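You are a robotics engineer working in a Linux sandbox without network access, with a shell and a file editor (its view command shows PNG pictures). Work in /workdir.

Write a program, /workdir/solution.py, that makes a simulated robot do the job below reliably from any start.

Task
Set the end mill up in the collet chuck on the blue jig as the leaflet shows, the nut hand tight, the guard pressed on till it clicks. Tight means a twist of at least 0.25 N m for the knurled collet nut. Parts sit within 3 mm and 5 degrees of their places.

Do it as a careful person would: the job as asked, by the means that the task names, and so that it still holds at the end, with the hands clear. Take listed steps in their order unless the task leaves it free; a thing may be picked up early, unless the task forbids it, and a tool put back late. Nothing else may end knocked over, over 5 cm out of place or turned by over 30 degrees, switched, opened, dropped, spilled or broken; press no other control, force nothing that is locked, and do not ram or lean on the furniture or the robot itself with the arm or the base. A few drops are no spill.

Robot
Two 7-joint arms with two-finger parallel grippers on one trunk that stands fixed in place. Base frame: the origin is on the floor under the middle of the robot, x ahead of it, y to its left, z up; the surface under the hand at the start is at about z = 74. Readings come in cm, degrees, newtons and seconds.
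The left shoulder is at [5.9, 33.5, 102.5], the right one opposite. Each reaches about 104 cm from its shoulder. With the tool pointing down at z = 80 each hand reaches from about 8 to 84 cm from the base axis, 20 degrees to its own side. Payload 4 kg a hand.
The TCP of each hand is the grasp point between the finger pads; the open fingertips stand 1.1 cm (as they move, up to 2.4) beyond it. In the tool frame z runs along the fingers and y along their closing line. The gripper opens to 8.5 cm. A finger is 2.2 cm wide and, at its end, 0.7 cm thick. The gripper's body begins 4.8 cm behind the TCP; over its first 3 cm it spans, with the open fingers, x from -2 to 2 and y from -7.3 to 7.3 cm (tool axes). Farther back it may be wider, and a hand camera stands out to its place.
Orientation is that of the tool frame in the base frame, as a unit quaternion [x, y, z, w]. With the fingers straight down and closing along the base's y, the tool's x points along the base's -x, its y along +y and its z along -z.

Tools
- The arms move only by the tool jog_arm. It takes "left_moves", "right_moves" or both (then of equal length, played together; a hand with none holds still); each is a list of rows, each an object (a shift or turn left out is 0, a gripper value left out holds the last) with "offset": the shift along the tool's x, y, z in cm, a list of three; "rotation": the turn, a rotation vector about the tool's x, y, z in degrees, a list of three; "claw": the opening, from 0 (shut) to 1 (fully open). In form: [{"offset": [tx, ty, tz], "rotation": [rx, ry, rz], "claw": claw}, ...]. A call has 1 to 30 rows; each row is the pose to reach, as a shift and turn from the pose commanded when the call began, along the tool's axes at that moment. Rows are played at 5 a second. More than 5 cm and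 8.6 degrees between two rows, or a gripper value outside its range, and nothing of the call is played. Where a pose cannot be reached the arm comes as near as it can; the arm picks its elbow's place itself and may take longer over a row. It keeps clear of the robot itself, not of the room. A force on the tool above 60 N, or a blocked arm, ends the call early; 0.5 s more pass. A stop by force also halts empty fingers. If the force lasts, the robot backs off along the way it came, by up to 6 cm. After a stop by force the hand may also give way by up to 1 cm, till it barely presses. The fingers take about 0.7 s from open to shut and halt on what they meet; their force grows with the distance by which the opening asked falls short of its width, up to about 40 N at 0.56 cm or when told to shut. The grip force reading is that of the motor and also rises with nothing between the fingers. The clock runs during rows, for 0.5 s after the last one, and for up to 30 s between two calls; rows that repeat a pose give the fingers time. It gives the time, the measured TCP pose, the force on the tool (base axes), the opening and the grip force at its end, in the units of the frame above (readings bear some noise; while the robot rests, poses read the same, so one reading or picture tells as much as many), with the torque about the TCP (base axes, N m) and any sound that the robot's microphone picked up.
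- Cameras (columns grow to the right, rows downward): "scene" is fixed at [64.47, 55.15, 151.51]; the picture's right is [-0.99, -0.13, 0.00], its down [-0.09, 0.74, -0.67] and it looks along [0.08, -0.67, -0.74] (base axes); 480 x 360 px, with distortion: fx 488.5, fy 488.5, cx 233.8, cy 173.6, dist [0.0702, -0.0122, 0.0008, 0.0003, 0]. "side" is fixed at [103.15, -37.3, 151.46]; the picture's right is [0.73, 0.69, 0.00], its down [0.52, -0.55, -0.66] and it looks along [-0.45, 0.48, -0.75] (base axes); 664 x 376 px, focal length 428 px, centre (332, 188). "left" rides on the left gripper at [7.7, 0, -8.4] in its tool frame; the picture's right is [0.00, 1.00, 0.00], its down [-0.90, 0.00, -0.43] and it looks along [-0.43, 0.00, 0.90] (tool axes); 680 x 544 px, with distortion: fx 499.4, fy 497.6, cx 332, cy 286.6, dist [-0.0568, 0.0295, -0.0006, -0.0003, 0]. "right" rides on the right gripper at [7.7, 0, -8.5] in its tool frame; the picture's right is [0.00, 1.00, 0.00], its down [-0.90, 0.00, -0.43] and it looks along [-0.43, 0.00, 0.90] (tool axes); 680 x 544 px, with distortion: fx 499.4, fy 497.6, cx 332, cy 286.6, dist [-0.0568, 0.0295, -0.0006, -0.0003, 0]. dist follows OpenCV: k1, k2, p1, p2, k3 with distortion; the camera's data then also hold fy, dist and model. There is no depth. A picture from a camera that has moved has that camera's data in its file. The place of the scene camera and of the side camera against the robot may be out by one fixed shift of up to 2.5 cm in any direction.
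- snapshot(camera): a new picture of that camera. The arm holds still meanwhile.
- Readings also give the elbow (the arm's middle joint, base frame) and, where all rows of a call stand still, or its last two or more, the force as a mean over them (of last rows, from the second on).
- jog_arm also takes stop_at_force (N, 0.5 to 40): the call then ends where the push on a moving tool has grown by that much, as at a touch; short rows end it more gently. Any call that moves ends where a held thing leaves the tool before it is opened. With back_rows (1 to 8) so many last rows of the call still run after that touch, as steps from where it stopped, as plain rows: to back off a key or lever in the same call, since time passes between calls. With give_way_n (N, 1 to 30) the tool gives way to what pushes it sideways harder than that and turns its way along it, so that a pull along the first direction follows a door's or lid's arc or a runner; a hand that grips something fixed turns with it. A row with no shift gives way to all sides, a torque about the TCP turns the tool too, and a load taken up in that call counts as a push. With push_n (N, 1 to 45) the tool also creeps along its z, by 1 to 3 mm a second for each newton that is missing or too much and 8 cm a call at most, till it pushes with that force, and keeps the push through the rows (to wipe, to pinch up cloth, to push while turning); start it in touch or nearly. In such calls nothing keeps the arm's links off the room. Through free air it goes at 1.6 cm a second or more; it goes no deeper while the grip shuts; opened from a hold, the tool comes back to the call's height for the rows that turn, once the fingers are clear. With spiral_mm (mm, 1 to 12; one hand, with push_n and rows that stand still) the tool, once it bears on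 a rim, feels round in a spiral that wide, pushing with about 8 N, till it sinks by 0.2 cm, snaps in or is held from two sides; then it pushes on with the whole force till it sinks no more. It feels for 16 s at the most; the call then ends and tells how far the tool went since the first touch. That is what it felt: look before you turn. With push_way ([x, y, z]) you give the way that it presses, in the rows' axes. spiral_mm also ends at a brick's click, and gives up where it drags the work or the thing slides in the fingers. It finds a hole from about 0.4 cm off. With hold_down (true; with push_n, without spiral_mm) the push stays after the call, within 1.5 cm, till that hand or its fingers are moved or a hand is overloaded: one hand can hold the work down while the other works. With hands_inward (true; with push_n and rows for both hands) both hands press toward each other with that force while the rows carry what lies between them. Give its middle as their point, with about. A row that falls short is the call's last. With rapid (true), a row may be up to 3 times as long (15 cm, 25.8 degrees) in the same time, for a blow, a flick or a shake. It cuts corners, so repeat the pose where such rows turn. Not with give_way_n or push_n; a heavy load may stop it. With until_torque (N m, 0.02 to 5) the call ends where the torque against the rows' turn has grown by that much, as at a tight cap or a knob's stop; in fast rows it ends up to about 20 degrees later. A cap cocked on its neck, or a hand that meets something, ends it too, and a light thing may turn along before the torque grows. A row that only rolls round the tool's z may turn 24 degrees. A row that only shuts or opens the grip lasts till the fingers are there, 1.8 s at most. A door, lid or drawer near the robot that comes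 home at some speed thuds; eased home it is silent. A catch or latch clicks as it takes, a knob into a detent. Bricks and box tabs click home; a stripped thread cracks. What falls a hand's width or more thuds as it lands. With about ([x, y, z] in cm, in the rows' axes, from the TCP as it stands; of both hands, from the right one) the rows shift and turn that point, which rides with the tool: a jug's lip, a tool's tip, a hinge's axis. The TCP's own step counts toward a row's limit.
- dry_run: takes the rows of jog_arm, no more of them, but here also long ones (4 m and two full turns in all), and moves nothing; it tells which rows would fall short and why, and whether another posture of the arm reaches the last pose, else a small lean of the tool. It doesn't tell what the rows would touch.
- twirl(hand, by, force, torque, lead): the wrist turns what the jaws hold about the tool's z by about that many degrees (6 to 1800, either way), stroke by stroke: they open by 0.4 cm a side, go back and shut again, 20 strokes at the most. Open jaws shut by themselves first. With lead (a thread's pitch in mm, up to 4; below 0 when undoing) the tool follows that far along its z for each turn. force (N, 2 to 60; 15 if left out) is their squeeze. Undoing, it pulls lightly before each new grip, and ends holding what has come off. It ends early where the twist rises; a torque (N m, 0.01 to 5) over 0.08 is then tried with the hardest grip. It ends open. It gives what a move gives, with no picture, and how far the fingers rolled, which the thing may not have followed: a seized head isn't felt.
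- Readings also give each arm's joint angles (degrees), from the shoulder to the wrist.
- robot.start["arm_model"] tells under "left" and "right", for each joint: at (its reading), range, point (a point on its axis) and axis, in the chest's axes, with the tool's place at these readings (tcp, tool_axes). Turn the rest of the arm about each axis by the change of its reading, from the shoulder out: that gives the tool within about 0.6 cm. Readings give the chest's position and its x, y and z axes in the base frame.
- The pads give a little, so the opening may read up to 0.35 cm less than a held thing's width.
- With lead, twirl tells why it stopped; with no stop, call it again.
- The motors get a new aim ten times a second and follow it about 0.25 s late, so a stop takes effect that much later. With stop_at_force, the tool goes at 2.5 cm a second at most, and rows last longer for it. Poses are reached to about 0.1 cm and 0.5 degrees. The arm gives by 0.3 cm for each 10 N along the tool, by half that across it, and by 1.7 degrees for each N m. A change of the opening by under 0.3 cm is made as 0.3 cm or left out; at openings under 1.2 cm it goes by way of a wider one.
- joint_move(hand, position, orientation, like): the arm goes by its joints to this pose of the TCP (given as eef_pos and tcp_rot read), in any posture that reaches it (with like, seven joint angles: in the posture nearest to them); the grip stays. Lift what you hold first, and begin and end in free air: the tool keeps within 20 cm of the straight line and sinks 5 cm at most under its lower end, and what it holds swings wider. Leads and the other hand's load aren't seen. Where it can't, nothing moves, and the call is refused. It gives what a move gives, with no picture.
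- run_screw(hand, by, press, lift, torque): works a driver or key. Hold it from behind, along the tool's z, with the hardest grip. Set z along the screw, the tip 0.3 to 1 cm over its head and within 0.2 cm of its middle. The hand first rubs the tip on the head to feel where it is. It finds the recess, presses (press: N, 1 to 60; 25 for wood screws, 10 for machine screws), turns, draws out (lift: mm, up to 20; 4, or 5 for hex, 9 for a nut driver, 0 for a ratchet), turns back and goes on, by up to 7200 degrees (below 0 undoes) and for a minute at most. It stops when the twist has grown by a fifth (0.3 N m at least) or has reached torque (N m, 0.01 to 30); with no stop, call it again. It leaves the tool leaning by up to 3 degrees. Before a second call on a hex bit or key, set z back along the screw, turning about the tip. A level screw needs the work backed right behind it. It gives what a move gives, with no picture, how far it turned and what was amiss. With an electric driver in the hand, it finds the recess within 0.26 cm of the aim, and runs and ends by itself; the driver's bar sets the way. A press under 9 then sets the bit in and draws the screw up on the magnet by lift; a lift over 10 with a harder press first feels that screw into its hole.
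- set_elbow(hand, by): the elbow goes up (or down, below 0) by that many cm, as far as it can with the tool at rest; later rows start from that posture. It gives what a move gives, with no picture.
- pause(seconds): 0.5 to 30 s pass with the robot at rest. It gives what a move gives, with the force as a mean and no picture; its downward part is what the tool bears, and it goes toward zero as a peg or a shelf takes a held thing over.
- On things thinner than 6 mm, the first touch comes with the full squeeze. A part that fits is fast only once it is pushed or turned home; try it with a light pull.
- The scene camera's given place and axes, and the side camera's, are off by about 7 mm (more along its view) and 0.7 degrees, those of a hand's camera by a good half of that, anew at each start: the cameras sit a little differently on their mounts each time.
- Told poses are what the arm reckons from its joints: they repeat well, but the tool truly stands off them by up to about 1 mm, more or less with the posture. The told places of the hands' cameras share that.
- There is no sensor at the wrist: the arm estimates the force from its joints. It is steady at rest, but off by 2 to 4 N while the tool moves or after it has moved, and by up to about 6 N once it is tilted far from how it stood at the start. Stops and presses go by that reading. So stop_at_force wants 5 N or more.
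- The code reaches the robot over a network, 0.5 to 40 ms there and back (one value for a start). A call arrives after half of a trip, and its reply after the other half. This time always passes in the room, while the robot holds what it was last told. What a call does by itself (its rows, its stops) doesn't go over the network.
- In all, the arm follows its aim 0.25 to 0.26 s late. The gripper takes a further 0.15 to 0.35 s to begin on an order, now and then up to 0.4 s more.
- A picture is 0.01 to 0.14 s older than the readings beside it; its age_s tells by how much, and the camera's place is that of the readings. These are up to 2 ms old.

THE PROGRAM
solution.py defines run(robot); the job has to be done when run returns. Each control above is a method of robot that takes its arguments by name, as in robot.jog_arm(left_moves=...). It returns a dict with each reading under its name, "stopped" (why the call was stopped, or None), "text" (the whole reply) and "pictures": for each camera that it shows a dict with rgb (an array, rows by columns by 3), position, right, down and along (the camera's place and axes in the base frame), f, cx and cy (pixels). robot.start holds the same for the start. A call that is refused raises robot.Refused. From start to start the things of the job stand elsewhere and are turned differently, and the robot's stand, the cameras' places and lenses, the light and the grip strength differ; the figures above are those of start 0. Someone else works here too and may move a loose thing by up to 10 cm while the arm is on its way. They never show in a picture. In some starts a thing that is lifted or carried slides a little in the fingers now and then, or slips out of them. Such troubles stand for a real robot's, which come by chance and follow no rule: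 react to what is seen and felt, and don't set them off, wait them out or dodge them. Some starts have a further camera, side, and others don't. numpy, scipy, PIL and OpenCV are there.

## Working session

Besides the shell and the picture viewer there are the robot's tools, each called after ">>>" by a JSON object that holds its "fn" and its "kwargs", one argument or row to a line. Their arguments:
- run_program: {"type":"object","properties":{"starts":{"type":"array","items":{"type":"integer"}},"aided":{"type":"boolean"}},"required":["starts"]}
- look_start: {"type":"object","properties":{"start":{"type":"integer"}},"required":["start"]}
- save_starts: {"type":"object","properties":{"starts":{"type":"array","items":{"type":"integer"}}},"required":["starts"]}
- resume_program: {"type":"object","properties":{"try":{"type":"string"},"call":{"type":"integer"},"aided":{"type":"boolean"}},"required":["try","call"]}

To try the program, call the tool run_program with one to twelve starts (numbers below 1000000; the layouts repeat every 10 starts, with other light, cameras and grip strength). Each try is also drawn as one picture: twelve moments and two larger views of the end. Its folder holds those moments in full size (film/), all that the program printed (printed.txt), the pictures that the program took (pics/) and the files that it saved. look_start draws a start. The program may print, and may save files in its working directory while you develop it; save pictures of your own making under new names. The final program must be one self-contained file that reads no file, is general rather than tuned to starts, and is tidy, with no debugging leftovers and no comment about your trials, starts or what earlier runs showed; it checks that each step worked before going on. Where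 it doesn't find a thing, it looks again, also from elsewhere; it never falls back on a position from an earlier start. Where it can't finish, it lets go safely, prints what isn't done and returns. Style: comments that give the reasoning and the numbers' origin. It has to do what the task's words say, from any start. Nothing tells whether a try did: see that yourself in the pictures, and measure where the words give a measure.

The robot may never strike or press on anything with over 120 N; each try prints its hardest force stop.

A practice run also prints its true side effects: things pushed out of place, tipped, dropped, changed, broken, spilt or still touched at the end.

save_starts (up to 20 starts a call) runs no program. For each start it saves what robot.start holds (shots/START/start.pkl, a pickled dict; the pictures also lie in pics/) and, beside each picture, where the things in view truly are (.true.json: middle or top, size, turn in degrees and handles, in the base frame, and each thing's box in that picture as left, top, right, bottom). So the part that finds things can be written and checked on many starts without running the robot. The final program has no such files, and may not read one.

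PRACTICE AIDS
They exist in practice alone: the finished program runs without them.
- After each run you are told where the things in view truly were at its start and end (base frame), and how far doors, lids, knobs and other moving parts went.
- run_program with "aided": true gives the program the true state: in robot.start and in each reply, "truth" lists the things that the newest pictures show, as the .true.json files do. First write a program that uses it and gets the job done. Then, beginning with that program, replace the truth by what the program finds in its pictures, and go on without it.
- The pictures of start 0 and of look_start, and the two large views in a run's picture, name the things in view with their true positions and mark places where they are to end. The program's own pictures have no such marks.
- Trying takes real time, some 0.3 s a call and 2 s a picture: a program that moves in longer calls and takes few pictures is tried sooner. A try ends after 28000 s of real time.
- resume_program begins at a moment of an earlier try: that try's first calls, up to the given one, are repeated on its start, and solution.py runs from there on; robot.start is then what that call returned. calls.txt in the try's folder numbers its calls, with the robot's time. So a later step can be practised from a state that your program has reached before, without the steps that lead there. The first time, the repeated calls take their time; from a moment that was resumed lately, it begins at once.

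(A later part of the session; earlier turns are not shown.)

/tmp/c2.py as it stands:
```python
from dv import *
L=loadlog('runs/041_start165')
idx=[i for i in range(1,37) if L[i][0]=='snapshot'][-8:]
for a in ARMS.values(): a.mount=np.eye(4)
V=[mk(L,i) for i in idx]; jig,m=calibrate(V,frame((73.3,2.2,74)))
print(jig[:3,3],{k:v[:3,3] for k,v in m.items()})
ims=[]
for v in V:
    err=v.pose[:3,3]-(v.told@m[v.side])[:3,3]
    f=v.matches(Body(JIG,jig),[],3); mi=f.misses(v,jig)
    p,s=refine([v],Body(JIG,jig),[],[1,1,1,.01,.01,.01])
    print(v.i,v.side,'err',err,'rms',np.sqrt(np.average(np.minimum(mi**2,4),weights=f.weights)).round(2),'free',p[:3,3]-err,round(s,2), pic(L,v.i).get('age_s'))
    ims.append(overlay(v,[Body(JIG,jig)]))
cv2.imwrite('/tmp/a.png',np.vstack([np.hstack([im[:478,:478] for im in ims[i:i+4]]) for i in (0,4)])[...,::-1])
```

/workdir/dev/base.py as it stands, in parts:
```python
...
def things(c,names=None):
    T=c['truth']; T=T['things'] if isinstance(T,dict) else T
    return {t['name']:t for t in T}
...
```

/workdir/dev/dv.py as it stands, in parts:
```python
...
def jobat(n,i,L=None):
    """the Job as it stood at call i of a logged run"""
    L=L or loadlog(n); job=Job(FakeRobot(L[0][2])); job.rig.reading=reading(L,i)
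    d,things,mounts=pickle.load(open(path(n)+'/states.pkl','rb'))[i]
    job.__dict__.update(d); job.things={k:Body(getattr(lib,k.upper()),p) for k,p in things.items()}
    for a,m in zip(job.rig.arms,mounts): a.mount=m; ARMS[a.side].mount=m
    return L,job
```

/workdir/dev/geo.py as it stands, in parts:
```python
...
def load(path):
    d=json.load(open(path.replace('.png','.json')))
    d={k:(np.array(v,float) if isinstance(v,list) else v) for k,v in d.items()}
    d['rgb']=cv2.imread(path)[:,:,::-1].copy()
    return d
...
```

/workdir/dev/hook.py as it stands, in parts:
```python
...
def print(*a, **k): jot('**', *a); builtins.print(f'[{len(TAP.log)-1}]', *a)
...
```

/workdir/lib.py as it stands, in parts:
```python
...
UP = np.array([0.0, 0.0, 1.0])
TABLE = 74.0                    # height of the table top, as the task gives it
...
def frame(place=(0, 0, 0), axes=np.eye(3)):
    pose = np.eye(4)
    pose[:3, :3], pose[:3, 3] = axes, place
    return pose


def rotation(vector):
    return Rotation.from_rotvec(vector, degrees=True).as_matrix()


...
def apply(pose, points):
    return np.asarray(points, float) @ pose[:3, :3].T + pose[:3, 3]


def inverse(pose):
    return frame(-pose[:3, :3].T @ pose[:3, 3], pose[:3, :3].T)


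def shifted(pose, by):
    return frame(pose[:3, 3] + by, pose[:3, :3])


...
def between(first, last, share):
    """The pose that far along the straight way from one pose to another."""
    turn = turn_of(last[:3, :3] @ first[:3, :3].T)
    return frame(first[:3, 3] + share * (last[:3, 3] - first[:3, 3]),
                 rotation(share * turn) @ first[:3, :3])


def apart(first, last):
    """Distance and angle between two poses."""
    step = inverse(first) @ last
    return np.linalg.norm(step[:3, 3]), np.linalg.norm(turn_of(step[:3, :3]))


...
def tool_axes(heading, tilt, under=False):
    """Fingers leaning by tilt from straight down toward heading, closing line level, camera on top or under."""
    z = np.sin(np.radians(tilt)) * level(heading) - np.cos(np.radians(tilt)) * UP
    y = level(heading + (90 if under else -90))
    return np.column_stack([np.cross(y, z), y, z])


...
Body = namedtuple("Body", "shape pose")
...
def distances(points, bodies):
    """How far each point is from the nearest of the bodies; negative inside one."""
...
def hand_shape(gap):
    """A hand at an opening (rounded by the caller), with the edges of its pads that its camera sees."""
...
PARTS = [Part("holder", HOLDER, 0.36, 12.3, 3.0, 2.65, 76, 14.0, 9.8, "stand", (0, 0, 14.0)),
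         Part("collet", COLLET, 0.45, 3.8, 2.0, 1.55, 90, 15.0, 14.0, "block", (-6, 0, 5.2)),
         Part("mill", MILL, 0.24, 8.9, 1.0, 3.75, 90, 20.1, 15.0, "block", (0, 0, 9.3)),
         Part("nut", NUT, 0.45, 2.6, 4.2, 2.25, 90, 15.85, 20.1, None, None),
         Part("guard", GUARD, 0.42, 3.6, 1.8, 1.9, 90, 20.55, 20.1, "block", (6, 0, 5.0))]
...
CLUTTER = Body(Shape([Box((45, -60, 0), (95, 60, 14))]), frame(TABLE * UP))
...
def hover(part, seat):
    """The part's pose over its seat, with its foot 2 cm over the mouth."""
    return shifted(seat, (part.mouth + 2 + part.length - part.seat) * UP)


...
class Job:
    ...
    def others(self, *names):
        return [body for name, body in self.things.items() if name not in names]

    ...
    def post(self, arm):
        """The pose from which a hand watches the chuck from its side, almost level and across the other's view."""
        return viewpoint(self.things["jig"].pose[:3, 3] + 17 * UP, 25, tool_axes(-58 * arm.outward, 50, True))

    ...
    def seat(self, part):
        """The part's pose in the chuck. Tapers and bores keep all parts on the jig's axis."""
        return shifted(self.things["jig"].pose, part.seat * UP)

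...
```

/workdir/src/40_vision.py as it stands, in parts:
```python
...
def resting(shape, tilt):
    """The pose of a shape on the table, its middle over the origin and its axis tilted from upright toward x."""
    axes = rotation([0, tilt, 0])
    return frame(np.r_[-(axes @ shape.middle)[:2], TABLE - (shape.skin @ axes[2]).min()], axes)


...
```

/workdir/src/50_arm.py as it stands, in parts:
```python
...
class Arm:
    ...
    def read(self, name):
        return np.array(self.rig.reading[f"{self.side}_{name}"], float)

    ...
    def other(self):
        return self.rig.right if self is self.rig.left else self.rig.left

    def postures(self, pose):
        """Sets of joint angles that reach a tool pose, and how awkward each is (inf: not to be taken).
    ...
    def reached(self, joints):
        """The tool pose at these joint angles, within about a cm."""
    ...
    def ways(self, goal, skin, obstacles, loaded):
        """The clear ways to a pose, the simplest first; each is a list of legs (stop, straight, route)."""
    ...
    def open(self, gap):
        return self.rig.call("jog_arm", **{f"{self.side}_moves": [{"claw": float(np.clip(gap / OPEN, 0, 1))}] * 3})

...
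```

```bash
cd /workdir; for r in 035_start53 035_start59 035_start55 035_start50; do sed "s#041_start165#$r#; s#range(1,37) if L\[i\]\[0\]=='snapshot'\]\[-8:\]#range(1,60) if L[i][0]=='snapshot'][2:10]#" /tmp/c2.py > /tmp/c6_$r.py; (./py /tmp/c6_$r.py > /tmp/c6_$r.txt 2>&1 &) ; done; sleep 45; cat /tmp/c6_*.txt; python3 /tmp/s1.py; nproc
```

```text
[73.    1.92 74.04] {'left': array([-0.03,  0.37,  0.08]), 'right': array([0.  , 0.11, 0.07])}
7 left err [-0.06  0.05 -0.1 ] rms 0.76 free [73.06  1.87 74.15] 0.87 0.086
12 left err [-0.05  0.08  0.04] rms 1.09 free [72.95  1.83 74.11] 0.84 0.091
16 left err [0.1  0.11 0.  ] rms 0.72 free [72.91  1.8  74.03] 0.88 0.114
19 left err [0.11 0.13 0.  ] rms 0.76 free [72.93  1.72 73.98] 0.88 0.084
22 right err [-0.03 -0.18 -0.02] rms 0.82 free [73.04  2.1  74.04] 0.82 0.09
27 right err [ 0.02 -0.2  -0.06] rms 1.04 free [72.92  2.12 74.18] 0.79 0.095
31 right err [-0.06  0.01  0.06] rms 0.7 free [73.07  1.92 73.97] 0.87 0.087
34 right err [-0.03 -0.01  0.07] rms 0.81 free [73.1   2.05 73.87] 0.86 0.1
[72.99  1.99 73.85] {'left': array([-0.1 , -0.31, -0.05]), 'right': array([-0.07, -0.26,  0.98])}
7 left err [-0.   -0.09  0.15] rms 0.9 free [73.01  2.04 73.81] 0.85 0.029
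12 left err [-0.03 -0.01 -0.08] rms 1.02 free [73.01  2.01 73.96] 0.83 0.03
16 left err [0.1  0.05 0.07] rms 0.75 free [72.89  1.92 73.76] 0.86 0.039
19 left err [ 0.07  0.15 -0.03] rms 0.78 free [72.97  1.76 73.81] 0.85 0.023
23 right err [-0.07 -0.03 -0.02] rms 0.81 free [73.06  2.03 73.88] 0.84 0.021
27 right err [-0.02 -0.03 -0.07] rms 1.1 free [72.98  2.03 73.98] 0.81 0.033
31 right err [ 0.01  0.03 -0.02] rms 0.75 free [72.98  1.95 73.88] 0.88 0.039
34 right err [-0.05 -0.06  0.  ] rms 0.82 free [73.09  2.13 73.79] 0.86 0.032
[72.99  1.97 74.01] {'left': array([-0.21,  0.54,  0.18]), 'right': array([-0.4 ,  0.41,  0.5 ])}
7 left err [-0.05 -0.03 -0.07] rms 0.83 free [73.04  2.   74.09] 0.86 0.068
12 left err [-0.07  0.03 -0.07] rms 1.14 free [72.99  1.94 74.2 ] 0.84 0.086
16 left err [-0.05  0.06 -0.09] rms 0.72 free [73.05  1.91 74.11] 0.89 0.085
19 left err [-0.07  0.02 -0.04] rms 0.78 free [73.08  1.92 74.02] 0.88 0.074
23 right err [ 0.04 -0.02  0.04] rms 0.88 free [72.95  1.99 73.97] 0.87 0.071
27 right err [ 0.09 -0.04  0.01] rms 0.99 free [72.88  2.   74.04] 0.84 0.067
31 right err [0.08 0.01 0.11] rms 0.71 free [72.91  1.97 73.89] 0.89 0.075
34 right err [ 0.03 -0.02  0.12] rms 0.86 free [73.02  2.1  73.8 ] 0.86 0.089
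[73.    2.05 73.9 ] {'left': array([-0.47, -0.11,  0.37]), 'right': array([ 0.16,  0.18, -0.98])}
7 left err [-0.05  0.01 -0.06] rms 0.79 free [73.05  2.04 73.99] 0.87 0.044
12 left err [ 0.02  0.01 -0.07] rms 1.01 free [72.95  2.03 74.02] 0.84 0.033
16 left err [ 0.03  0.06 -0.03] rms 0.72 free [72.97  1.98 73.93] 0.89 0.022
19 left err [ 0.02  0.1  -0.03] rms 0.8 free [73.01  1.89 73.89] 0.88 0.026
23 right err [ 0.03 -0.07  0.02] rms 0.87 free [72.97  2.12 73.89] 0.86 0.029
27 right err [-0.05 -0.05  0.1 ] rms 0.95 free [73.1   2.12 73.62] 0.83 0.052
31 right err [ 0.04 -0.05  0.01] rms 0.83 free [72.96  2.1  73.89] 0.89 0.055
34 right err [-0.02 -0.01  0.08] rms 0.84 free [73.11  2.2  73.71] 0.86 0.035
runs/023_start2 picks 5
   holder  pick#2 calls+1 from [61.9 11.6 81.8] tool at [61.55 12.01 97.89] ended [61.8 11.6 81.8] tilt 0 dist 0.5
   holder  pick#4 calls+1 from [73.   1.9 82.3] tool at [72.78  2.   97.54] ended [73.   2.  81.8] tilt 0 dist 0.2
runs/023_start3 picks 6
   nut     pick#4 calls+1 from [65.2 -7.9 75.3] tool at [64.67 -8.43 98.11] ended [ 71.7 -10.9  75.3] tilt 0 dist 7.5
runs/023_start6 picks 2
   collet  pick#2 calls+1 from [ 71.9 -20.   77.3] tool at [ 71.28 -19.66  91.02] ended None tilt  dist -1.0
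runs/026_start11 picks 6
   nut     pick#4 calls+1 from [57.8 -5.  75.3] tool at [57.22 -5.14 90.6 ] ended [58.8 -2.3 75.3] tilt 0 dist 3.2
runs/026_start20 picks 2
   collet  pick#2 calls+2 from [ 68.8 -11.4  77.3] tool at [70.39 -3.94 98.5 ] ended None tilt  dist -1.0
runs/027_start20 picks 6
   nut     pick#4 calls+1 from [59.6 -6.5 75.3] tool at [59.14 -6.49 96.68] ended [64.8  4.1 75.3] tilt 0 dist 12.0
runs/032_start35 picks 6
   guard   pick#5 calls+2 from [ 77.  -27.4  77.2] tool at [ 72.75   1.38 100.72] ended [80.1 -9.4 74.9] tilt 90 dist 13.0
runs/034_start41 picks 12
   mill    pick#5 calls+1 from [ 70.5 -22.2  78.8] tool at [ 70.03 -22.68  92.71] ended [ 70.4 -22.2  78.8] tilt 0 dist 0.6
   nut     pick#9 calls+1 from [57.8 -5.  75.3] tool at [57.26 -5.2  87.66] ended [57.2 -3.4 75.3] tilt 0 dist 1.8
runs/034_start46 picks 10
   mill    pick#6 calls+6 from [ 72.  -25.9  78.9] tool at [ 52.74 -11.84  77.44] ended [54.9 -8.  74.5] tilt 90 dist 4.4
   guard   pick#10 calls+2 from [ 72.4 -31.9  77.2] tool at [ 72.43 -11.12  98.27] ended [80.8  2.7 74.9] tilt 90 dist 16.2
runs/034_start47 picks 12
   mill    pick#7 calls+9 from [ 63.8 -13.6  74.5] tool at [72.   -0.32 94.82] ended [93.7 22.  74.5] tilt 90 dist 31.1
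runs/034_start48 picks 13
   collet  pick#3 calls+1 from [ 71.  -13.8  77.3] tool at [ 70.9  -14.46  89.29] ended [ 71.  -14.1  77.5] tilt 13 dist 0.4
   mill    pick#5 calls+1 from [ 70.1 -19.8  78.9] tool at [ 69.77 -20.22  92.  ] ended [ 70.1 -19.8  78.8] tilt 0 dist 0.5
   mill    pick#6 calls+5 from [ 70.1 -19.8  78.9] tool at [ 52.76 -31.82  80.95] ended [ 57.3 -28.1  74.5] tilt 90 dist 5.9
   mill    pick#7 calls+3 from [ 57.3 -28.1  74.5] tool at [ 67.87  -0.21 103.07] ended [60.7  9.5 74.5] tilt 90 dist 12.1
   guard   pick#11 calls+1 from [ 69.2 -25.7  77.2] tool at [ 68.96 -26.15  94.82] ended [ 67.5 -21.8  77.5] tilt 91 dist 4.6
   guard   pick#12 calls+3 from [ 67.5 -21.7  77.5] tool at [ 59.78 -23.64 104.85] ended [48.9 -9.1 74.9] tilt 89 dist 18.2
runs/035_start50 picks 9
   collet  pick#2 calls+1 from [ 68.7 -11.5  77.3] tool at [ 68.24 -11.28  90.2 ] ended [ 68.8 -11.2  77.6] tilt 19 dist 0.6
   collet  pick#3 calls+1 from [ 68.9 -11.2  77.6] tool at [ 69.03 -10.8   89.03] ended [ 68.6 -11.5  77.3] tilt 0 dist 0.8
   collet  pick#4 calls+1 from [ 68.6 -11.5  77.3] tool at [ 67.88 -11.25  90.12] ended [ 68.6 -11.9  77.6] tilt 16 dist 1.0
   nut     pick#7 calls+1 from [59.6 -6.5 75.3] tool at [58.99 -6.54 96.77] ended [ 58.6 -12.4  75.3] tilt 0 dist 5.9
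runs/035_start56 picks 6
   nut     pick#4 calls+1 from [ 63.5 -18.1  75.3] tool at [ 63.13 -18.25  88.18] ended [ 63.6 -18.3  75.3] tilt 0 dist 0.5
runs/035_start57 picks 6
   mill    pick#3 calls+1 from [ 72.1 -25.8  78.9] tool at [ 71.64 -26.13  90.45] ended [ 72.  -25.8  78.8] tilt 0 dist 0.5
runs/035_start58 picks 8
   mill    pick#3 calls+1 from [ 70.1 -19.8  78.9] tool at [ 69.83 -20.27  90.54] ended [ 58.7 -16.8  74.5] tilt 90 dist 11.7
   mill    pick#5 calls+1 from [ 55.  -28.3  74.5] tool at [ 54.97 -26.57  83.73] ended [ 54.2 -28.8  74.5] tilt 90 dist 2.4
runs/035_start60 picks 6
   holder  pick#1 calls+1 from [74.9 21.2 81.8] tool at [74.29 21.22 96.81] ended [74.7 21.3 81.8] tilt 0 dist 0.4
runs/039_start62 picks 2
   guard   pick#1 calls+3 from [75.6 -6.8 74.9] tool at [ 62.42 -13.95  93.91] ended [62.1 -1.1 74.9] tilt 90 dist 12.9
2
```

```bash
cd /workdir; cat > /tmp/w1.py <<'E'
from dv import *
import sys
L,job=jobat('runs/035_start53',45)
rng=np.random.default_rng(int(sys.argv[1])); N=int(sys.argv[2])
base=dict(job.things); print({k:v.pose[:3,3].round() for k,v in base.items()})
def setarm(arm,pose):
    ang,c=arm.postures(pose); r=job.rig.reading=dict(job.rig.reading)
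    r[arm.side+'_eef_pos']=pose[:3,3]; r[arm.side+'_tcp_rot']=Rotation.from_matrix(pose[:3,:3]).as_quat(); r[arm.side+'_joint angles']=ang[c.argmin()]
cases=[]
for n in range(N):
    k=rng.choice([1,1,2,2,3,4,4]); part=PARTS[k]
    job.things=dict(base); job.placed=[p.name for p in PARTS[:k]]
    for p in PARTS[:k]: job.things[p.name]=Body(p.shape,job.seat(p))
    job.racked={p.name for p in PARTS[k+1:]}; job.things.pop(part.name,None)
    while True:
        tilt=rng.choice([90,90,90,180] if k!=3 else [180,180,90]) if k!=1 else 90
        if k==2: tilt=90
        pose=frame((rng.uniform(54,80),rng.uniform(-32,18),0),rotation(rng.uniform(0,360)*UP))@resting(part.shape,tilt)
        if distances(apply(pose,part.shape.skin),job.others()).min()>1: break
    job.things[part.name]=Body(part.shape,pose)
    plan=job.plan(part)
    if plan is None: print(part.name,'no plan',pose[:3,3]); continue
    _,arm,grip,goal=plan; pose=job.things.pop(part.name).pose; held=inverse(grip)@pose
    lift=shifted(grip,max(TABLE+14+part.length-grip[2,3],5)*UP)
    target=(hover(part,goal) if goal[2,2]>.9 else shifted(goal,(part.length+1)*UP))@inverse(held)
    cases.append((k,arm.side,pose,held,lift,target,goal[2,2]>.9,plan.cost))
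    print(part.name,tilt,pose[:3,3],arm.side,'seat' if goal[2,2]>.9 else 'lay',round(plan.cost),'turn',round(apart(lift,target)[1]),'under',lift[2,0]<0,target[2,0]<0,flush=True)
pickle.dump(cases,open(f'/tmp/cases{sys.argv[1]}.pkl','wb'))
E
(./py /tmp/w1.py 1 40 > /tmp/w1_1.txt 2>&1 &); time ./py /tmp/w1.py 2 40 > /tmp/w1_2.txt 2>&1; sleep 10; cat /tmp/w1_1.txt /tmp/w1_2.txt
```

```text
{'jig': array([73.,  2., 74.]), 'stand': array([59.,  9., 74.]), 'nut': array([65., -8., 77.]), 'collet': array([ 75., -15.,  79.]), 'mill': array([ 74., -21.,  83.]), 'guard': array([ 73., -27.,  79.]), 'block': array([ 74., -21.,  74.])}
mill 90 [ 68.39 -35.07  74.5 ] right seat 15 turn 172 under True False
guard 90 [ 58.   -10.12  74.9 ] right seat 10 turn 90 under False False
mill no plan [78.8  11.69 74.5 ]
mill 90 [ 65.57 -24.8   74.5 ] right seat 13 turn 120 under False False
mill 90 [ 63.13 -32.33  74.5 ] right seat 13 turn 160 under True False
guard 180 [ 69.42 -19.    74.  ] right lay 20 turn 116 under True False
nut 180 [76.38 11.83 74.  ] left lay 19 turn 173 under True False
guard 90 [53.85 -1.48 74.9 ] right seat 9 turn 179 under True False
collet 90 [56.41 -6.72 75.  ] right seat 10 turn 105 under True False
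guard 90 [74.54 10.75 74.9 ] left seat 19 turn 92 under False False
guard 90 [ 64.16 -29.91  74.9 ] right seat 10 turn 91 under False False
mill 90 [53.5  2.7 74.5] left lay 29 turn 43 under False False
collet 90 [ 66.24 -22.14  75.  ] right seat 10 turn 125 under True False
guard 90 [ 60.59 -26.54  74.9 ] right seat 10 turn 91 under False False
collet 90 [ 63.01 -28.33  75.  ] right seat 10 turn 175 under True False
mill 90 [ 58.22 -18.41  74.5 ] right seat 16 turn 144 under False True
collet 90 [70.23 15.65 75.  ] left seat 13 turn 165 under True False
guard 90 [56.42 -5.83 74.9 ] right seat 10 turn 90 under False False
mill 90 [ 66.99 -20.89  74.5 ] right seat 15 turn 149 under False False
guard 180 [ 62.03 -12.22  74.  ] right lay 18 turn 172 under True False
guard 180 [ 63.91 -12.93  74.  ] right lay 18 turn 167 under True False
nut 180 [66.83 16.59 74.  ] left lay 20 turn 175 under True False
collet 90 [ 67.5  -13.68  75.  ] right seat 17 turn 119 under True False
guard 90 [58.41 -2.73 74.9 ] right seat 11 turn 104 under True False
nut 90 [69.59  9.77 76.07] left seat 18 turn 90 under False False
collet 90 [54.12 15.67 75.  ] left seat 21 turn 112 under True False
nut 180 [ 55.2  -23.25  74.  ] right lay 18 turn 100 under True False
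collet 90 [74.09 14.67 75.  ] left seat 11 turn 121 under True False
collet 90 [ 61.83 -28.43  75.  ] right seat 10 turn 149 under True False
collet 90 [ 61.22 -20.63  75.  ] right seat 11 turn 163 under True False
nut 180 [ 64.04 -31.    74.  ] right lay 19 turn 104 under False True
collet 90 [ 61.36 -29.24  75.  ] right seat 11 turn 96 under True False
collet 90 [ 53.76 -26.91  75.  ] right seat 9 turn 118 under True False
guard 180 [ 62.78 -25.39  74.  ] right lay 18 turn 104 under True False
mill 90 [ 63.1  -30.67  74.5 ] right seat 14 turn 157 under True False
mill 90 [ 58.96 -29.71  74.5 ] right seat 13 turn 122 under False False
mill 90 [ 54.09 -19.53  74.5 ] right seat 14 turn 137 under True False
collet 90 [67.13 16.83 75.  ] left seat 11 turn 135 under True False
guard 180 [ 55.45 -12.72  74.  ] right lay 18 turn 179 under True False
nut 180 [ 60.51 -12.04  74.  ] right lay 18 turn 174 under False True
{'jig': array([73.,  2., 74.]), 'stand': array([59.,  9., 74.]), 'nut': array([65., -8., 77.]), 'collet': array([ 75., -15.,  79.]), 'mill': array([ 74., -21.,  83.]), 'guard': array([ 73., -27.,  79.]), 'block': array([ 74., -21.,  74.])}
guard 90 [59.49  0.19 74.9 ] right seat 12 turn 147 under True False
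collet 90 [63.57  2.35 75.  ] left seat 23 turn 150 under True False
collet 90 [69.69 14.64 75.  ] left seat 12 turn 95 under True False
mill 90 [ 54.43 -15.01  74.5 ] right seat 13 turn 128 under True False
nut 180 [ 56.62 -30.08  74.  ] right lay 19 turn 98 under True False
collet 90 [ 56.96 -24.09  75.  ] right seat 11 turn 150 under True False
collet 90 [67.1  16.77 75.  ] left seat 10 turn 173 under True False
collet 90 [ 68.98 -31.72  75.  ] right seat 16 turn 161 under True False
mill no plan [77.68 -5.66 74.5 ]
collet 90 [ 62.25 -13.98  75.  ] right seat 11 turn 131 under True False
collet 90 [ 53.7  -26.44  75.  ] right seat 9 turn 177 under True False
guard 90 [61.46  0.42 74.9 ] right seat 14 turn 92 under False False
nut no plan [ 79.34 -27.77  76.07]
guard 90 [72.59 11.83 74.9 ] left seat 18 turn 97 under False False
mill 90 [52.03 13.9  74.5 ] left lay 25 turn 49 under True True
guard 180 [60.63 -0.96 74.  ] right lay 19 turn 179 under True False
collet 90 [ 59.62 -26.76  75.  ] right seat 9 turn 127 under True False
collet 90 [79.23 17.09 75.  ] left seat 15 turn 165 under True False
guard 90 [65.9 -4.  74.9] right seat 14 turn 122 under False False
guard 90 [73.   18.42 74.9 ] left seat 9 turn 170 under True False
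collet 90 [ 63.88 -18.77  75.  ] right seat 10 turn 162 under True False
collet 90 [73.24 -8.32 75.  ] right seat 20 turn 127 under False False
collet 90 [ 60.12 -30.1   75.  ] right seat 10 turn 174 under True False
guard 90 [59.7  -6.68 74.9 ] right seat 10 turn 91 under False False
mill 90 [ 54.37 -22.49  74.5 ] right seat 14 turn 112 under True False
mill 90 [84.15 15.84 74.5 ] left lay 26 turn 86 under False False
mill 90 [70.09 -5.79 74.5 ] right lay 30 turn 7 under False False
collet 90 [ 56.77 -15.08  75.  ] right seat 11 turn 146 under True False
collet 90 [ 56.56 -31.09  75.  ] right seat 10 turn 155 under True False
collet 90 [58.64 -4.81 75.  ] right seat 10 turn 111 under True False
mill 90 [ 62.6  -20.03  74.5 ] right seat 13 turn 91 under False False
collet 90 [ 61.41 -12.93  75.  ] right seat 11 turn 168 under True False
collet 90 [ 56.37 -19.24  75.  ] right seat 11 turn 154 under True False
guard 90 [ 58.86 -29.29  74.9 ] right seat 10 turn 96 under True False
nut 90 [55.25 -4.6  76.07] right seat 10 turn 90 under True False
mill 90 [52.66 -8.96 74.5 ] right seat 14 turn 114 under True False
guard 90 [64.6 -6.6 74.9] right seat 17 turn 102 under False False
nut 180 [ 60.16 -23.72  74.  ] right lay 18 turn 106 under True False
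mill 90 [73.59 11.64 74.5 ] left seat 20 turn 105 under False False
guard 90 [66.96 13.87 74.9 ] left seat 18 turn 90 under True True
real	5m41.597s
user	5m14.400s
sys	0m4.125s
```

```bash
cd /workdir; cat > /tmp/w2.py <<'E'
from dv import *
import sys
L,job=jobat('runs/035_start53',45); base=dict(job.things)
def setarm(arm,pose):
    ang,c=arm.postures(pose); r=job.rig.reading=dict(job.rig.reading)
    r[arm.side+'_eef_pos']=pose[:3,3]; r[arm.side+'_tcp_rot']=Rotation.from_matrix(pose[:3,:3]).as_quat(); r[arm.side+'_joint angles']=ang[c.argmin()]
def trace(arm,legs,held,shape):
    joints=arm.read('joint angles'); pts=[]
    for stop,straight,(first,last,arr) in legs:
        if straight: way=[between(first,last,s) for s in np.linspace(0,1,15)]
        else:
            ang,_=arm.postures(first); lv=ang[np.nanargmin(abs(ang-joints).sum(1))]
            way=[arm.reached(lv+s*(arr-lv)) for s in np.linspace(0,1,15)]
        pts+=[apply(p@held,shape.middle) for p in way]; joints=arr
    return np.array(pts)
out=[]
for k,side,pose,held,lift,target,seat,cost in sum((pickle.load(open(f'/tmp/cases{i}.pkl','rb')) for i in sys.argv[1:]),[]):
    part=PARTS[k]; arm=getattr(job.rig,side); setarm(arm,lift); setarm(arm.other,job.post(arm.other))
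    skin=np.vstack([hand_shape(part.width).skin,apply(held,part.shape.skin)])
    obs=[CLUTTER,arm.other.body]+[Body(p.shape,job.seat(p)) for p in PARTS[:k]]
    t=time.time(); legs=next(arm.ways(target,skin,obs,True),None); parked=False
    if legs is None:
        setarm(arm.other,frame((58, 27 * arm.other.outward, TABLE + 28), tool_axes(-10 * arm.other.outward, 25))); obs[1]=arm.other.body; parked=True
        legs=next(arm.ways(target,skin,obs,True),None)
    if legs is None: print(part.name,pose[:3,3],'NO WAY'); continue
    P=trace(arm,legs,held,part.shape)
    print(f"{part.name:7s}{pose[:3,3].round()} {side:5s} {'seat' if seat else 'lay '} turn {apart(lift,target)[1]:4.0f} legs {len(legs)} {'straight' if legs[0][1] else 'joint'} minx {P[:,0].min():.0f} maxz {P[:,2].max():.0f} len {np.linalg.norm(np.diff(P,axis=0),axis=1).sum():.0f} {'parked' if parked else ''} {time.time()-t:.1f}s",flush=True)
E
(./py /tmp/w2.py 1 > /tmp/w2_1.txt 2>&1 &); time ./py /tmp/w2.py 2 > /tmp/w2_2.txt 2>&1; sleep 10; cat /tmp/w2_1.txt /tmp/w2_2.txt | sort -k1,1 -s | awk '{print}' 
```

```text
collet [56. -7. 75.] right seat turn  105 legs 2 joint minx 55 maxz 107 len 56  0.5s
collet [ 66. -22.  75.] right seat turn  125 legs 2 joint minx 56 maxz 107 len 53  0.5s
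collet [ 63. -28.  75.] right seat turn  175 legs 1 joint minx 63 maxz 96 len 33  0.3s
collet [70. 16. 75.] left  seat turn  165 legs 2 joint minx 55 maxz 108 len 56  0.6s
collet [ 67. -14.  75.] right seat turn  119 legs 2 joint minx 54 maxz 108 len 60  0.6s
collet [54. 16. 75.] left  seat turn  112 legs 1 joint minx 55 maxz 97 len 30  0.5s
collet [74. 15. 75.] left  seat turn  121 legs 2 joint minx 55 maxz 107 len 61  0.5s
collet [ 62. -28.  75.] right seat turn  149 legs 2 joint minx 55 maxz 107 len 54  0.6s
collet [ 61. -21.  75.] right seat turn  163 legs 1 joint minx 61 maxz 96 len 25  0.3s
collet [ 61. -29.  75.] right seat turn   96 legs 2 joint minx 55 maxz 107 len 54  0.5s
collet [ 54. -27.  75.] right seat turn  118 legs 1 joint minx 56 maxz 98 len 39  0.4s
collet [67. 17. 75.] left  seat turn  135 legs 2 joint minx 55 maxz 107 len 55  0.5s
collet [64.  2. 75.] left  seat turn  150 legs 2 joint minx 55 maxz 107 len 59  0.8s
collet [70. 15. 75.] left  seat turn   95 legs 2 joint minx 55 maxz 107 len 57  0.4s
collet [ 57. -24.  75.] right seat turn  150 legs 2 joint minx 55 maxz 107 len 52  0.5s
collet [67. 17. 75.] left  seat turn  173 legs 1 joint minx 67 maxz 96 len 16  0.3s
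collet [ 69. -32.  75.] right seat turn  161 legs 1 joint minx 68 maxz 98 len 34  0.3s
collet [ 62. -14.  75.] right seat turn  131 legs 2 joint minx 55 maxz 107 len 55  0.5s
collet [ 54. -26.  75.] right seat turn  177 legs 1 joint minx 54 maxz 96 len 35  0.3s
collet [ 60. -27.  75.] right seat turn  127 legs 1 joint minx 61 maxz 98 len 36  0.5s
collet [79. 17. 75.] left  seat turn  165 legs 1 joint minx 73 maxz 96 len 15  0.3s
collet [ 64. -19.  75.] right seat turn  162 legs 1 joint minx 63 maxz 98 len 27  0.4s
collet [73. -8. 75.] right seat turn  127 legs 2 joint minx 54 maxz 108 len 67  0.6s
collet [ 60. -30.  75.] right seat turn  174 legs 1 joint minx 60 maxz 96 len 35  0.5s
collet [ 57. -15.  75.] right seat turn  146 legs 1 joint minx 55 maxz 98 len 33  0.4s
collet [ 57. -31.  75.] right seat turn  155 legs 1 joint minx 58 maxz 96 len 37  0.3s
collet [59. -5. 75.] right seat turn  111 legs 2 joint minx 55 maxz 107 len 58  0.5s
collet [ 61. -13.  75.] right seat turn  168 legs 1 joint minx 61 maxz 96 len 19  0.3s
collet [ 56. -19.  75.] right seat turn  154 legs 1 joint minx 56 maxz 96 len 27  0.3s
guard  [ 58. -10.  75.] right seat turn   90 legs 2 joint minx 55 maxz 108 len 55  0.8s
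guard  [ 69. -19.  74.] right lay  turn  116 legs 2 joint minx 54 maxz 109 len 40  1.1s
guard  [54. -1. 75.] right seat turn  179 legs 1 joint minx 54 maxz 107 len 26  0.8s
guard  [75. 11. 75.] left  seat turn   92 legs 2 joint minx 56 maxz 108 len 59  0.5s
guard  [ 64. -30.  75.] right seat turn   91 legs 2 joint minx 55 maxz 108 len 57  0.7s
guard  [ 61. -27.  75.] right seat turn   91 legs 2 joint minx 55 maxz 108 len 53  0.9s
guard  [56. -6. 75.] right seat turn   90 legs 2 joint minx 55 maxz 108 len 58  0.9s
guard  [ 62. -12.  74.] right lay  turn  172 legs 1 joint minx 57 maxz 94 len 6  0.7s
guard  [ 64. -13.  74.] right lay  turn  167 legs 1 joint minx 57 maxz 94 len 8  0.7s
guard  [58. -3. 75.] right seat turn  104 legs 2 joint minx 56 maxz 108 len 57  0.7s
guard  [ 63. -25.  74.] right lay  turn  104 legs 2 joint minx 54 maxz 109 len 35  1.2s
guard  [ 55. -13.  74.] right lay  turn  179 legs 1 joint minx 55 maxz 94 len 4  0.7s
guard  [59.  0. 75.] right seat turn  147 legs 2 joint minx 56 maxz 107 len 61  0.8s
guard  [61.  0. 75.] right seat turn   92 legs 2 joint minx 55 maxz 108 len 63  0.9s
guard  [73. 12. 75.] left  seat turn   97 legs 2 joint minx 55 maxz 108 len 58  0.8s
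guard  [61. -1. 74.] right lay  turn  179 legs 1 joint minx 57 maxz 96 len 16  0.8s
guard  [66. -4. 75.] right seat turn  122 legs 2 joint minx 54 maxz 108 len 65  0.6s
guard  [73. 18. 75.] left  seat turn  170 legs 1 joint minx 71 maxz 102 len 17  0.7s
guard  [60. -7. 75.] right seat turn   91 legs 2 joint minx 55 maxz 108 len 57  0.7s
guard  [ 59. -29.  75.] right seat turn   96 legs 2 joint minx 56 maxz 108 len 51  0.7s
guard  [65. -7. 75.] right seat turn  102 legs 2 joint minx 55 maxz 108 len 60  0.6s
guard  [67. 14. 75.] left  seat turn   90 legs 2 joint minx 57 maxz 109 len 49  0.6s
mill   [ 68. -35.  74.] right seat turn  172 legs 1 joint minx 67 maxz 98 len 35  0.2s
mill   [ 66. -25.  74.] right seat turn  120 legs 2 joint minx 54 maxz 107 len 53  0.3s
mill   [ 63. -32.  74.] right seat turn  160 legs 1 joint minx 64 maxz 98 len 35  0.2s
mill   [54.  3. 74.] left  lay  turn   43 legs 1 straight minx 57 maxz 95 len 25  0.3s
mill   [ 58. -18.  75.] right seat turn  144 legs 1 joint minx 61 maxz 99 len 28  0.3s
mill   [ 67. -21.  74.] right seat turn  149 legs 2 joint minx 54 maxz 107 len 56  0.3s
mill   [ 63. -31.  74.] right seat turn  157 legs 1 joint minx 64 maxz 98 len 34  0.2s
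mill   [ 59. -30.  74.] right seat turn  122 legs 1 joint minx 53 maxz 99 len 44  0.2s
mill   [ 54. -20.  74.] right seat turn  137 legs 1 joint minx 56 maxz 98 len 34  0.2s
mill   [ 54. -15.  75.] right seat turn  128 legs 2 joint minx 55 maxz 107 len 50  0.3s
mill   [52. 14. 74.] left  lay  turn   49 legs 1 straight minx 55 maxz 95 len 9  0.3s
mill   [ 54. -22.  74.] right seat turn  112 legs 2 joint minx 55 maxz 107 len 48  0.3s
mill   [84. 16. 74.] left  lay  turn   86 legs 1 joint minx 57 maxz 96 len 25  0.8s
mill   [70. -6. 74.] right lay  turn    7 legs 1 straight minx 55 maxz 95 len 16  0.3s
mill   [ 63. -20.  74.] right seat turn   91 legs 2 joint minx 54 maxz 107 len 52  0.3s
mill   [53. -9. 74.] right seat turn  114 legs 2 joint minx 55 maxz 107 len 52  0.3s
mill   [74. 12. 74.] left  seat turn  105 legs 2 joint minx 54 maxz 108 len 57  0.5s
nut    [76. 12. 74.] left  lay  turn  173 legs 1 joint minx 57 maxz 98 len 23  0.9s
nut    [67. 17. 74.] left  lay  turn  175 legs 1 joint minx 57 maxz 96 len 13  0.8s
nut    [70. 10. 76.] left  seat turn   90 legs 2 joint minx 56 maxz 109 len 56  0.9s
nut    [ 55. -23.  74.] right lay  turn  100 legs 2 joint minx 54 maxz 109 len 34  1.1s
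nut    [ 64. -31.  74.] right lay  turn  104 legs 2 joint minx 53 maxz 109 len 38  1.5s
nut    [ 61. -12.  74.] right lay  turn  174 legs 1 joint minx 57 maxz 96 len 5  0.8s
nut    [ 57. -30.  74.] right lay  turn   98 legs 2 joint minx 54 maxz 109 len 35  1.0s
nut    [55. -5. 76.] right seat turn   90 legs 2 joint minx 55 maxz 109 len 55  0.6s
nut    [ 60. -24.  74.] right lay  turn  106 legs 2 joint minx 54 maxz 109 len 35  1.1s
real	0m22.513s
user	0m19.647s
sys	0m0.946s
```

```bash
cd /workdir; cat > /tmp/w3.py <<'E'
exec(open('/tmp/w2.py').read().split("out=[]")[0])
def through(arm,stops,skin,obs):
    pose, joints, legs = arm.pose, arm.read("joint angles"), []
    for stop in stops:
        route = arm.route(pose, stop, joints, skin, obs, False)
        if route is None: return None
        pose, joints = stop, route[2]; legs.append((stop, False, route))
    return legs
for k,side,pose,held,lift,target,seat,cost in sum((pickle.load(open(f'/tmp/cases{i}.pkl','rb')) for i in sys.argv[1:]),[]):
    part=PARTS[k]; arm=getattr(job.rig,side); setarm(arm,lift); setarm(arm.other,job.post(arm.other))
    skin=np.vstack([hand_shape(part.width).skin,apply(held,part.shape.skin)])
    obs=[CLUTTER,arm.other.body]+[Body(p.shape,job.seat(p)) for p in PARTS[:k]]
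    if apart(lift,target)[1]<70 or through(arm,[target],skin,obs): continue
    opts={'half':[between(lift,target,.5)],'thirds':[between(lift,target,s) for s in (1/3,2/3)]}
    for nm,h in (('h66',(66,20,26)),('h62',(62,20,28))):
        for u in (False,True): opts[nm+'uo'[not u]]=[frame((h[0],h[1]*arm.outward,TABLE+h[2]),tool_axes(-15*arm.outward,20,u))]
    s=f"{part.name:7s}{pose[:2,3].round()} {side:5s} {'seat' if seat else 'lay '} turn {apart(lift,target)[1]:4.0f}"
    for nm,stops in opts.items():
        legs=through(arm,stops+[target],skin,obs)
        if legs: P=trace(arm,legs,held,part.shape); s+=f" | {nm} x{P[:,0].min():.0f} z{P[:,2].max():.0f} l{np.linalg.norm(np.diff(P,axis=0),axis=1).sum():.0f}"
        else: s+=f" | {nm} -"
    print(s,flush=True)
E
(./py /tmp/w3.py 1 > /tmp/w2_1.txt 2>&1 &); time ./py /tmp/w3.py 2 > /tmp/w2_2.txt 2>&1; sleep 25; cat /tmp/w2_1.txt /tmp/w2_2.txt | sort -k1,1 -s 
```

```text
collet [56. -7.] right seat turn  105 | half x58 z98 l25 | thirds x58 z96 l23 | h66o - | h66u - | h62o x58 z99 l46 | h62u x58 z101 l47
collet [ 66. -22.] right seat turn  125 | half x68 z96 l26 | thirds x68 z96 l28 | h66o x65 z98 l33 | h66u x66 z101 l36 | h62o x61 z99 l38 | h62u x63 z100 l36
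collet [70. 16.] left  seat turn  165 | half - | thirds - | h66o - | h66u - | h62o - | h62u -
collet [ 67. -14.] right seat turn  119 | half x63 z99 l41 | thirds x64 z99 l32 | h66o - | h66u - | h62o - | h62u -
collet [74. 15.] left  seat turn  121 | half - | thirds - | h66o - | h66u - | h62o x60 z99 l47 | h62u x59 z101 l46
collet [ 62. -28.] right seat turn  149 | half x63 z98 l34 | thirds x62 z97 l36 | h66o - | h66u - | h62o x59 z99 l43 | h62u x59 z101 l46
collet [ 61. -29.] right seat turn   96 | half x62 z98 l38 | thirds x62 z96 l37 | h66o - | h66u - | h62o x60 z99 l44 | h62u x61 z101 l45
collet [67. 17.] left  seat turn  135 | half x68 z98 l23 | thirds x69 z97 l21 | h66o - | h66u - | h62o x60 z99 l40 | h62u x59 z101 l41
collet [64.  2.] left  seat turn  150 | half - | thirds - | h66o x62 z102 l52 | h66u x62 z102 l53 | h62o x60 z102 l51 | h62u x59 z102 l52
collet [70. 15.] left  seat turn   95 | half x69 z98 l22 | thirds x70 z96 l20 | h66o - | h66u - | h62o x59 z99 l42 | h62u x59 z101 l43
collet [ 57. -24.] right seat turn  150 | half x58 z98 l35 | thirds x57 z97 l35 | h66o - | h66u - | h62o x58 z99 l42 | h62u x56 z101 l47
collet [ 62. -14.] right seat turn  131 | half x64 z98 l23 | thirds x64 z97 l22 | h66o - | h66u - | h62o x60 z99 l41 | h62u x61 z101 l41
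collet [73. -8.] right seat turn  127 | half - | thirds x64 z99 l38 | h66o - | h66u - | h62o - | h62u -
collet [59. -5.] right seat turn  111 | half x60 z98 l22 | thirds x60 z96 l20 | h66o - | h66u - | h62o x60 z99 l48 | h62u x60 z101 l48
guard  [ 58. -10.] right seat turn   90 | half x57 z100 l31 | thirds x57 z101 l34 | h66o - | h66u - | h62o - | h62u -
guard  [ 69. -19.] right lay  turn  116 | half x56 z97 l23 | thirds x57 z96 l20 | h66o x56 z99 l25 | h66u - | h62o x55 z101 l26 | h62u x54 z101 l28
guard  [75. 11.] left  seat turn   92 | half x72 z102 l18 | thirds - | h66o - | h66u - | h62o - | h62u -
guard  [ 64. -30.] right seat turn   91 | half x64 z100 l41 | thirds x64 z100 l44 | h66o - | h66u - | h62o - | h62u -
guard  [ 61. -27.] right seat turn   91 | half x60 z100 l39 | thirds x61 z100 l43 | h66o - | h66u - | h62o - | h62u -
guard  [56. -6.] right seat turn   90 | half x56 z100 l30 | thirds x56 z101 l33 | h66o - | h66u - | h62o - | h62u -
guard  [58. -3.] right seat turn  104 | half x60 z100 l24 | thirds x60 z101 l23 | h66o - | h66u - | h62o - | h62u -
guard  [ 63. -25.] right lay  turn  104 | half x54 z97 l22 | thirds x56 z96 l19 | h66o x56 z99 l24 | h66u - | h62o x55 z101 l24 | h62u x54 z101 l25
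guard  [59.  0.] right seat turn  147 | half x61 z102 l20 | thirds x61 z101 l19 | h66o x61 z101 l51 | h66u x61 z101 l54 | h62o x61 z101 l50 | h62u x61 z101 l52
guard  [61.  0.] right seat turn   92 | half x62 z100 l20 | thirds x62 z100 l17 | h66o - | h66u - | h62o - | h62u -
guard  [73. 12.] left  seat turn   97 | half x70 z103 l22 | thirds x71 z104 l24 | h66o - | h66u - | h62o - | h62u -
guard  [66. -4.] right seat turn  122 | half - | thirds x62 z101 l34 | h66o - | h66u - | h62o - | h62u -
guard  [60. -7.] right seat turn   91 | half x59 z100 l28 | thirds x59 z101 l26 | h66o - | h66u - | h62o - | h62u -
guard  [ 59. -29.] right seat turn   96 | half x60 z100 l40 | thirds x60 z101 l47 | h66o - | h66u - | h62o - | h62u -
guard  [65. -7.] right seat turn  102 | half x63 z102 l30 | thirds x63 z101 l25 | h66o - | h66u - | h62o - | h62u -
guard  [67. 14.] left  seat turn   90 | half x67 z102 l23 | thirds x67 z101 l22 | h66o - | h66u - | h62o - | h62u -
mill   [ 66. -25.] right seat turn  120 | half x60 z100 l43 | thirds x61 z98 l37 | h66o - | h66u - | h62o - | h62u x58 z101 l48
mill   [ 67. -21.] right seat turn  149 | half - | thirds - | h66o - | h66u - | h62o - | h62u x58 z101 l49
mill   [ 54. -15.] right seat turn  128 | half x59 z98 l26 | thirds x59 z99 l26 | h66o - | h66u - | h62o - | h62u x59 z100 l41
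mill   [ 54. -22.] right seat turn  112 | half x58 z98 l33 | thirds x58 z99 l34 | h66o - | h66u - | h62o - | h62u x58 z100 l42
mill   [ 63. -20.] right seat turn   91 | half x61 z98 l33 | thirds x61 z98 l33 | h66o - | h66u - | h62o - | h62u x58 z101 l47
mill   [53. -9.] right seat turn  114 | half x57 z98 l26 | thirds x57 z98 l25 | h66o - | h66u - | h62o - | h62u x57 z100 l45
mill   [74. 12.] left  seat turn  105 | half x67 z103 l29 | thirds x69 z103 l26 | h66o - | h66u - | h62o - | h62u -
nut    [70. 10.] left  seat turn   90 | half x69 z104 l19 | thirds x69 z104 l19 | h66o - | h66u - | h62o - | h62u -
nut    [ 55. -23.] right lay  turn  100 | half x52 z98 l21 | thirds x54 z97 l16 | h66o x55 z99 l29 | h66u - | h62o x55 z101 l25 | h62u x54 z101 l27
nut    [ 64. -31.] right lay  turn  104 | half x55 z98 l26 | thirds x56 z96 l22 | h66o x56 z99 l28 | h66u - | h62o x55 z101 l28 | h62u x53 z101 l31
nut    [ 57. -30.] right lay  turn   98 | half x53 z98 l24 | thirds x55 z96 l21 | h66o x57 z99 l31 | h66u - | h62o x56 z101 l28 | h62u x54 z101 l31
nut    [55. -5.] right seat turn   90 | half x55 z100 l26 | thirds x55 z101 l26 | h66o - | h66u - | h62o x55 z101 l47 | h62u x55 z101 l49
nut    [ 60. -24.] right lay  turn  106 | half x54 z98 l21 | thirds x56 z96 l17 | h66o x57 z99 l25 | h66u - | h62o x56 z101 l22 | h62u x54 z101 l25
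real	1m31.256s
user	1m22.285s
sys	0m3.582s
```

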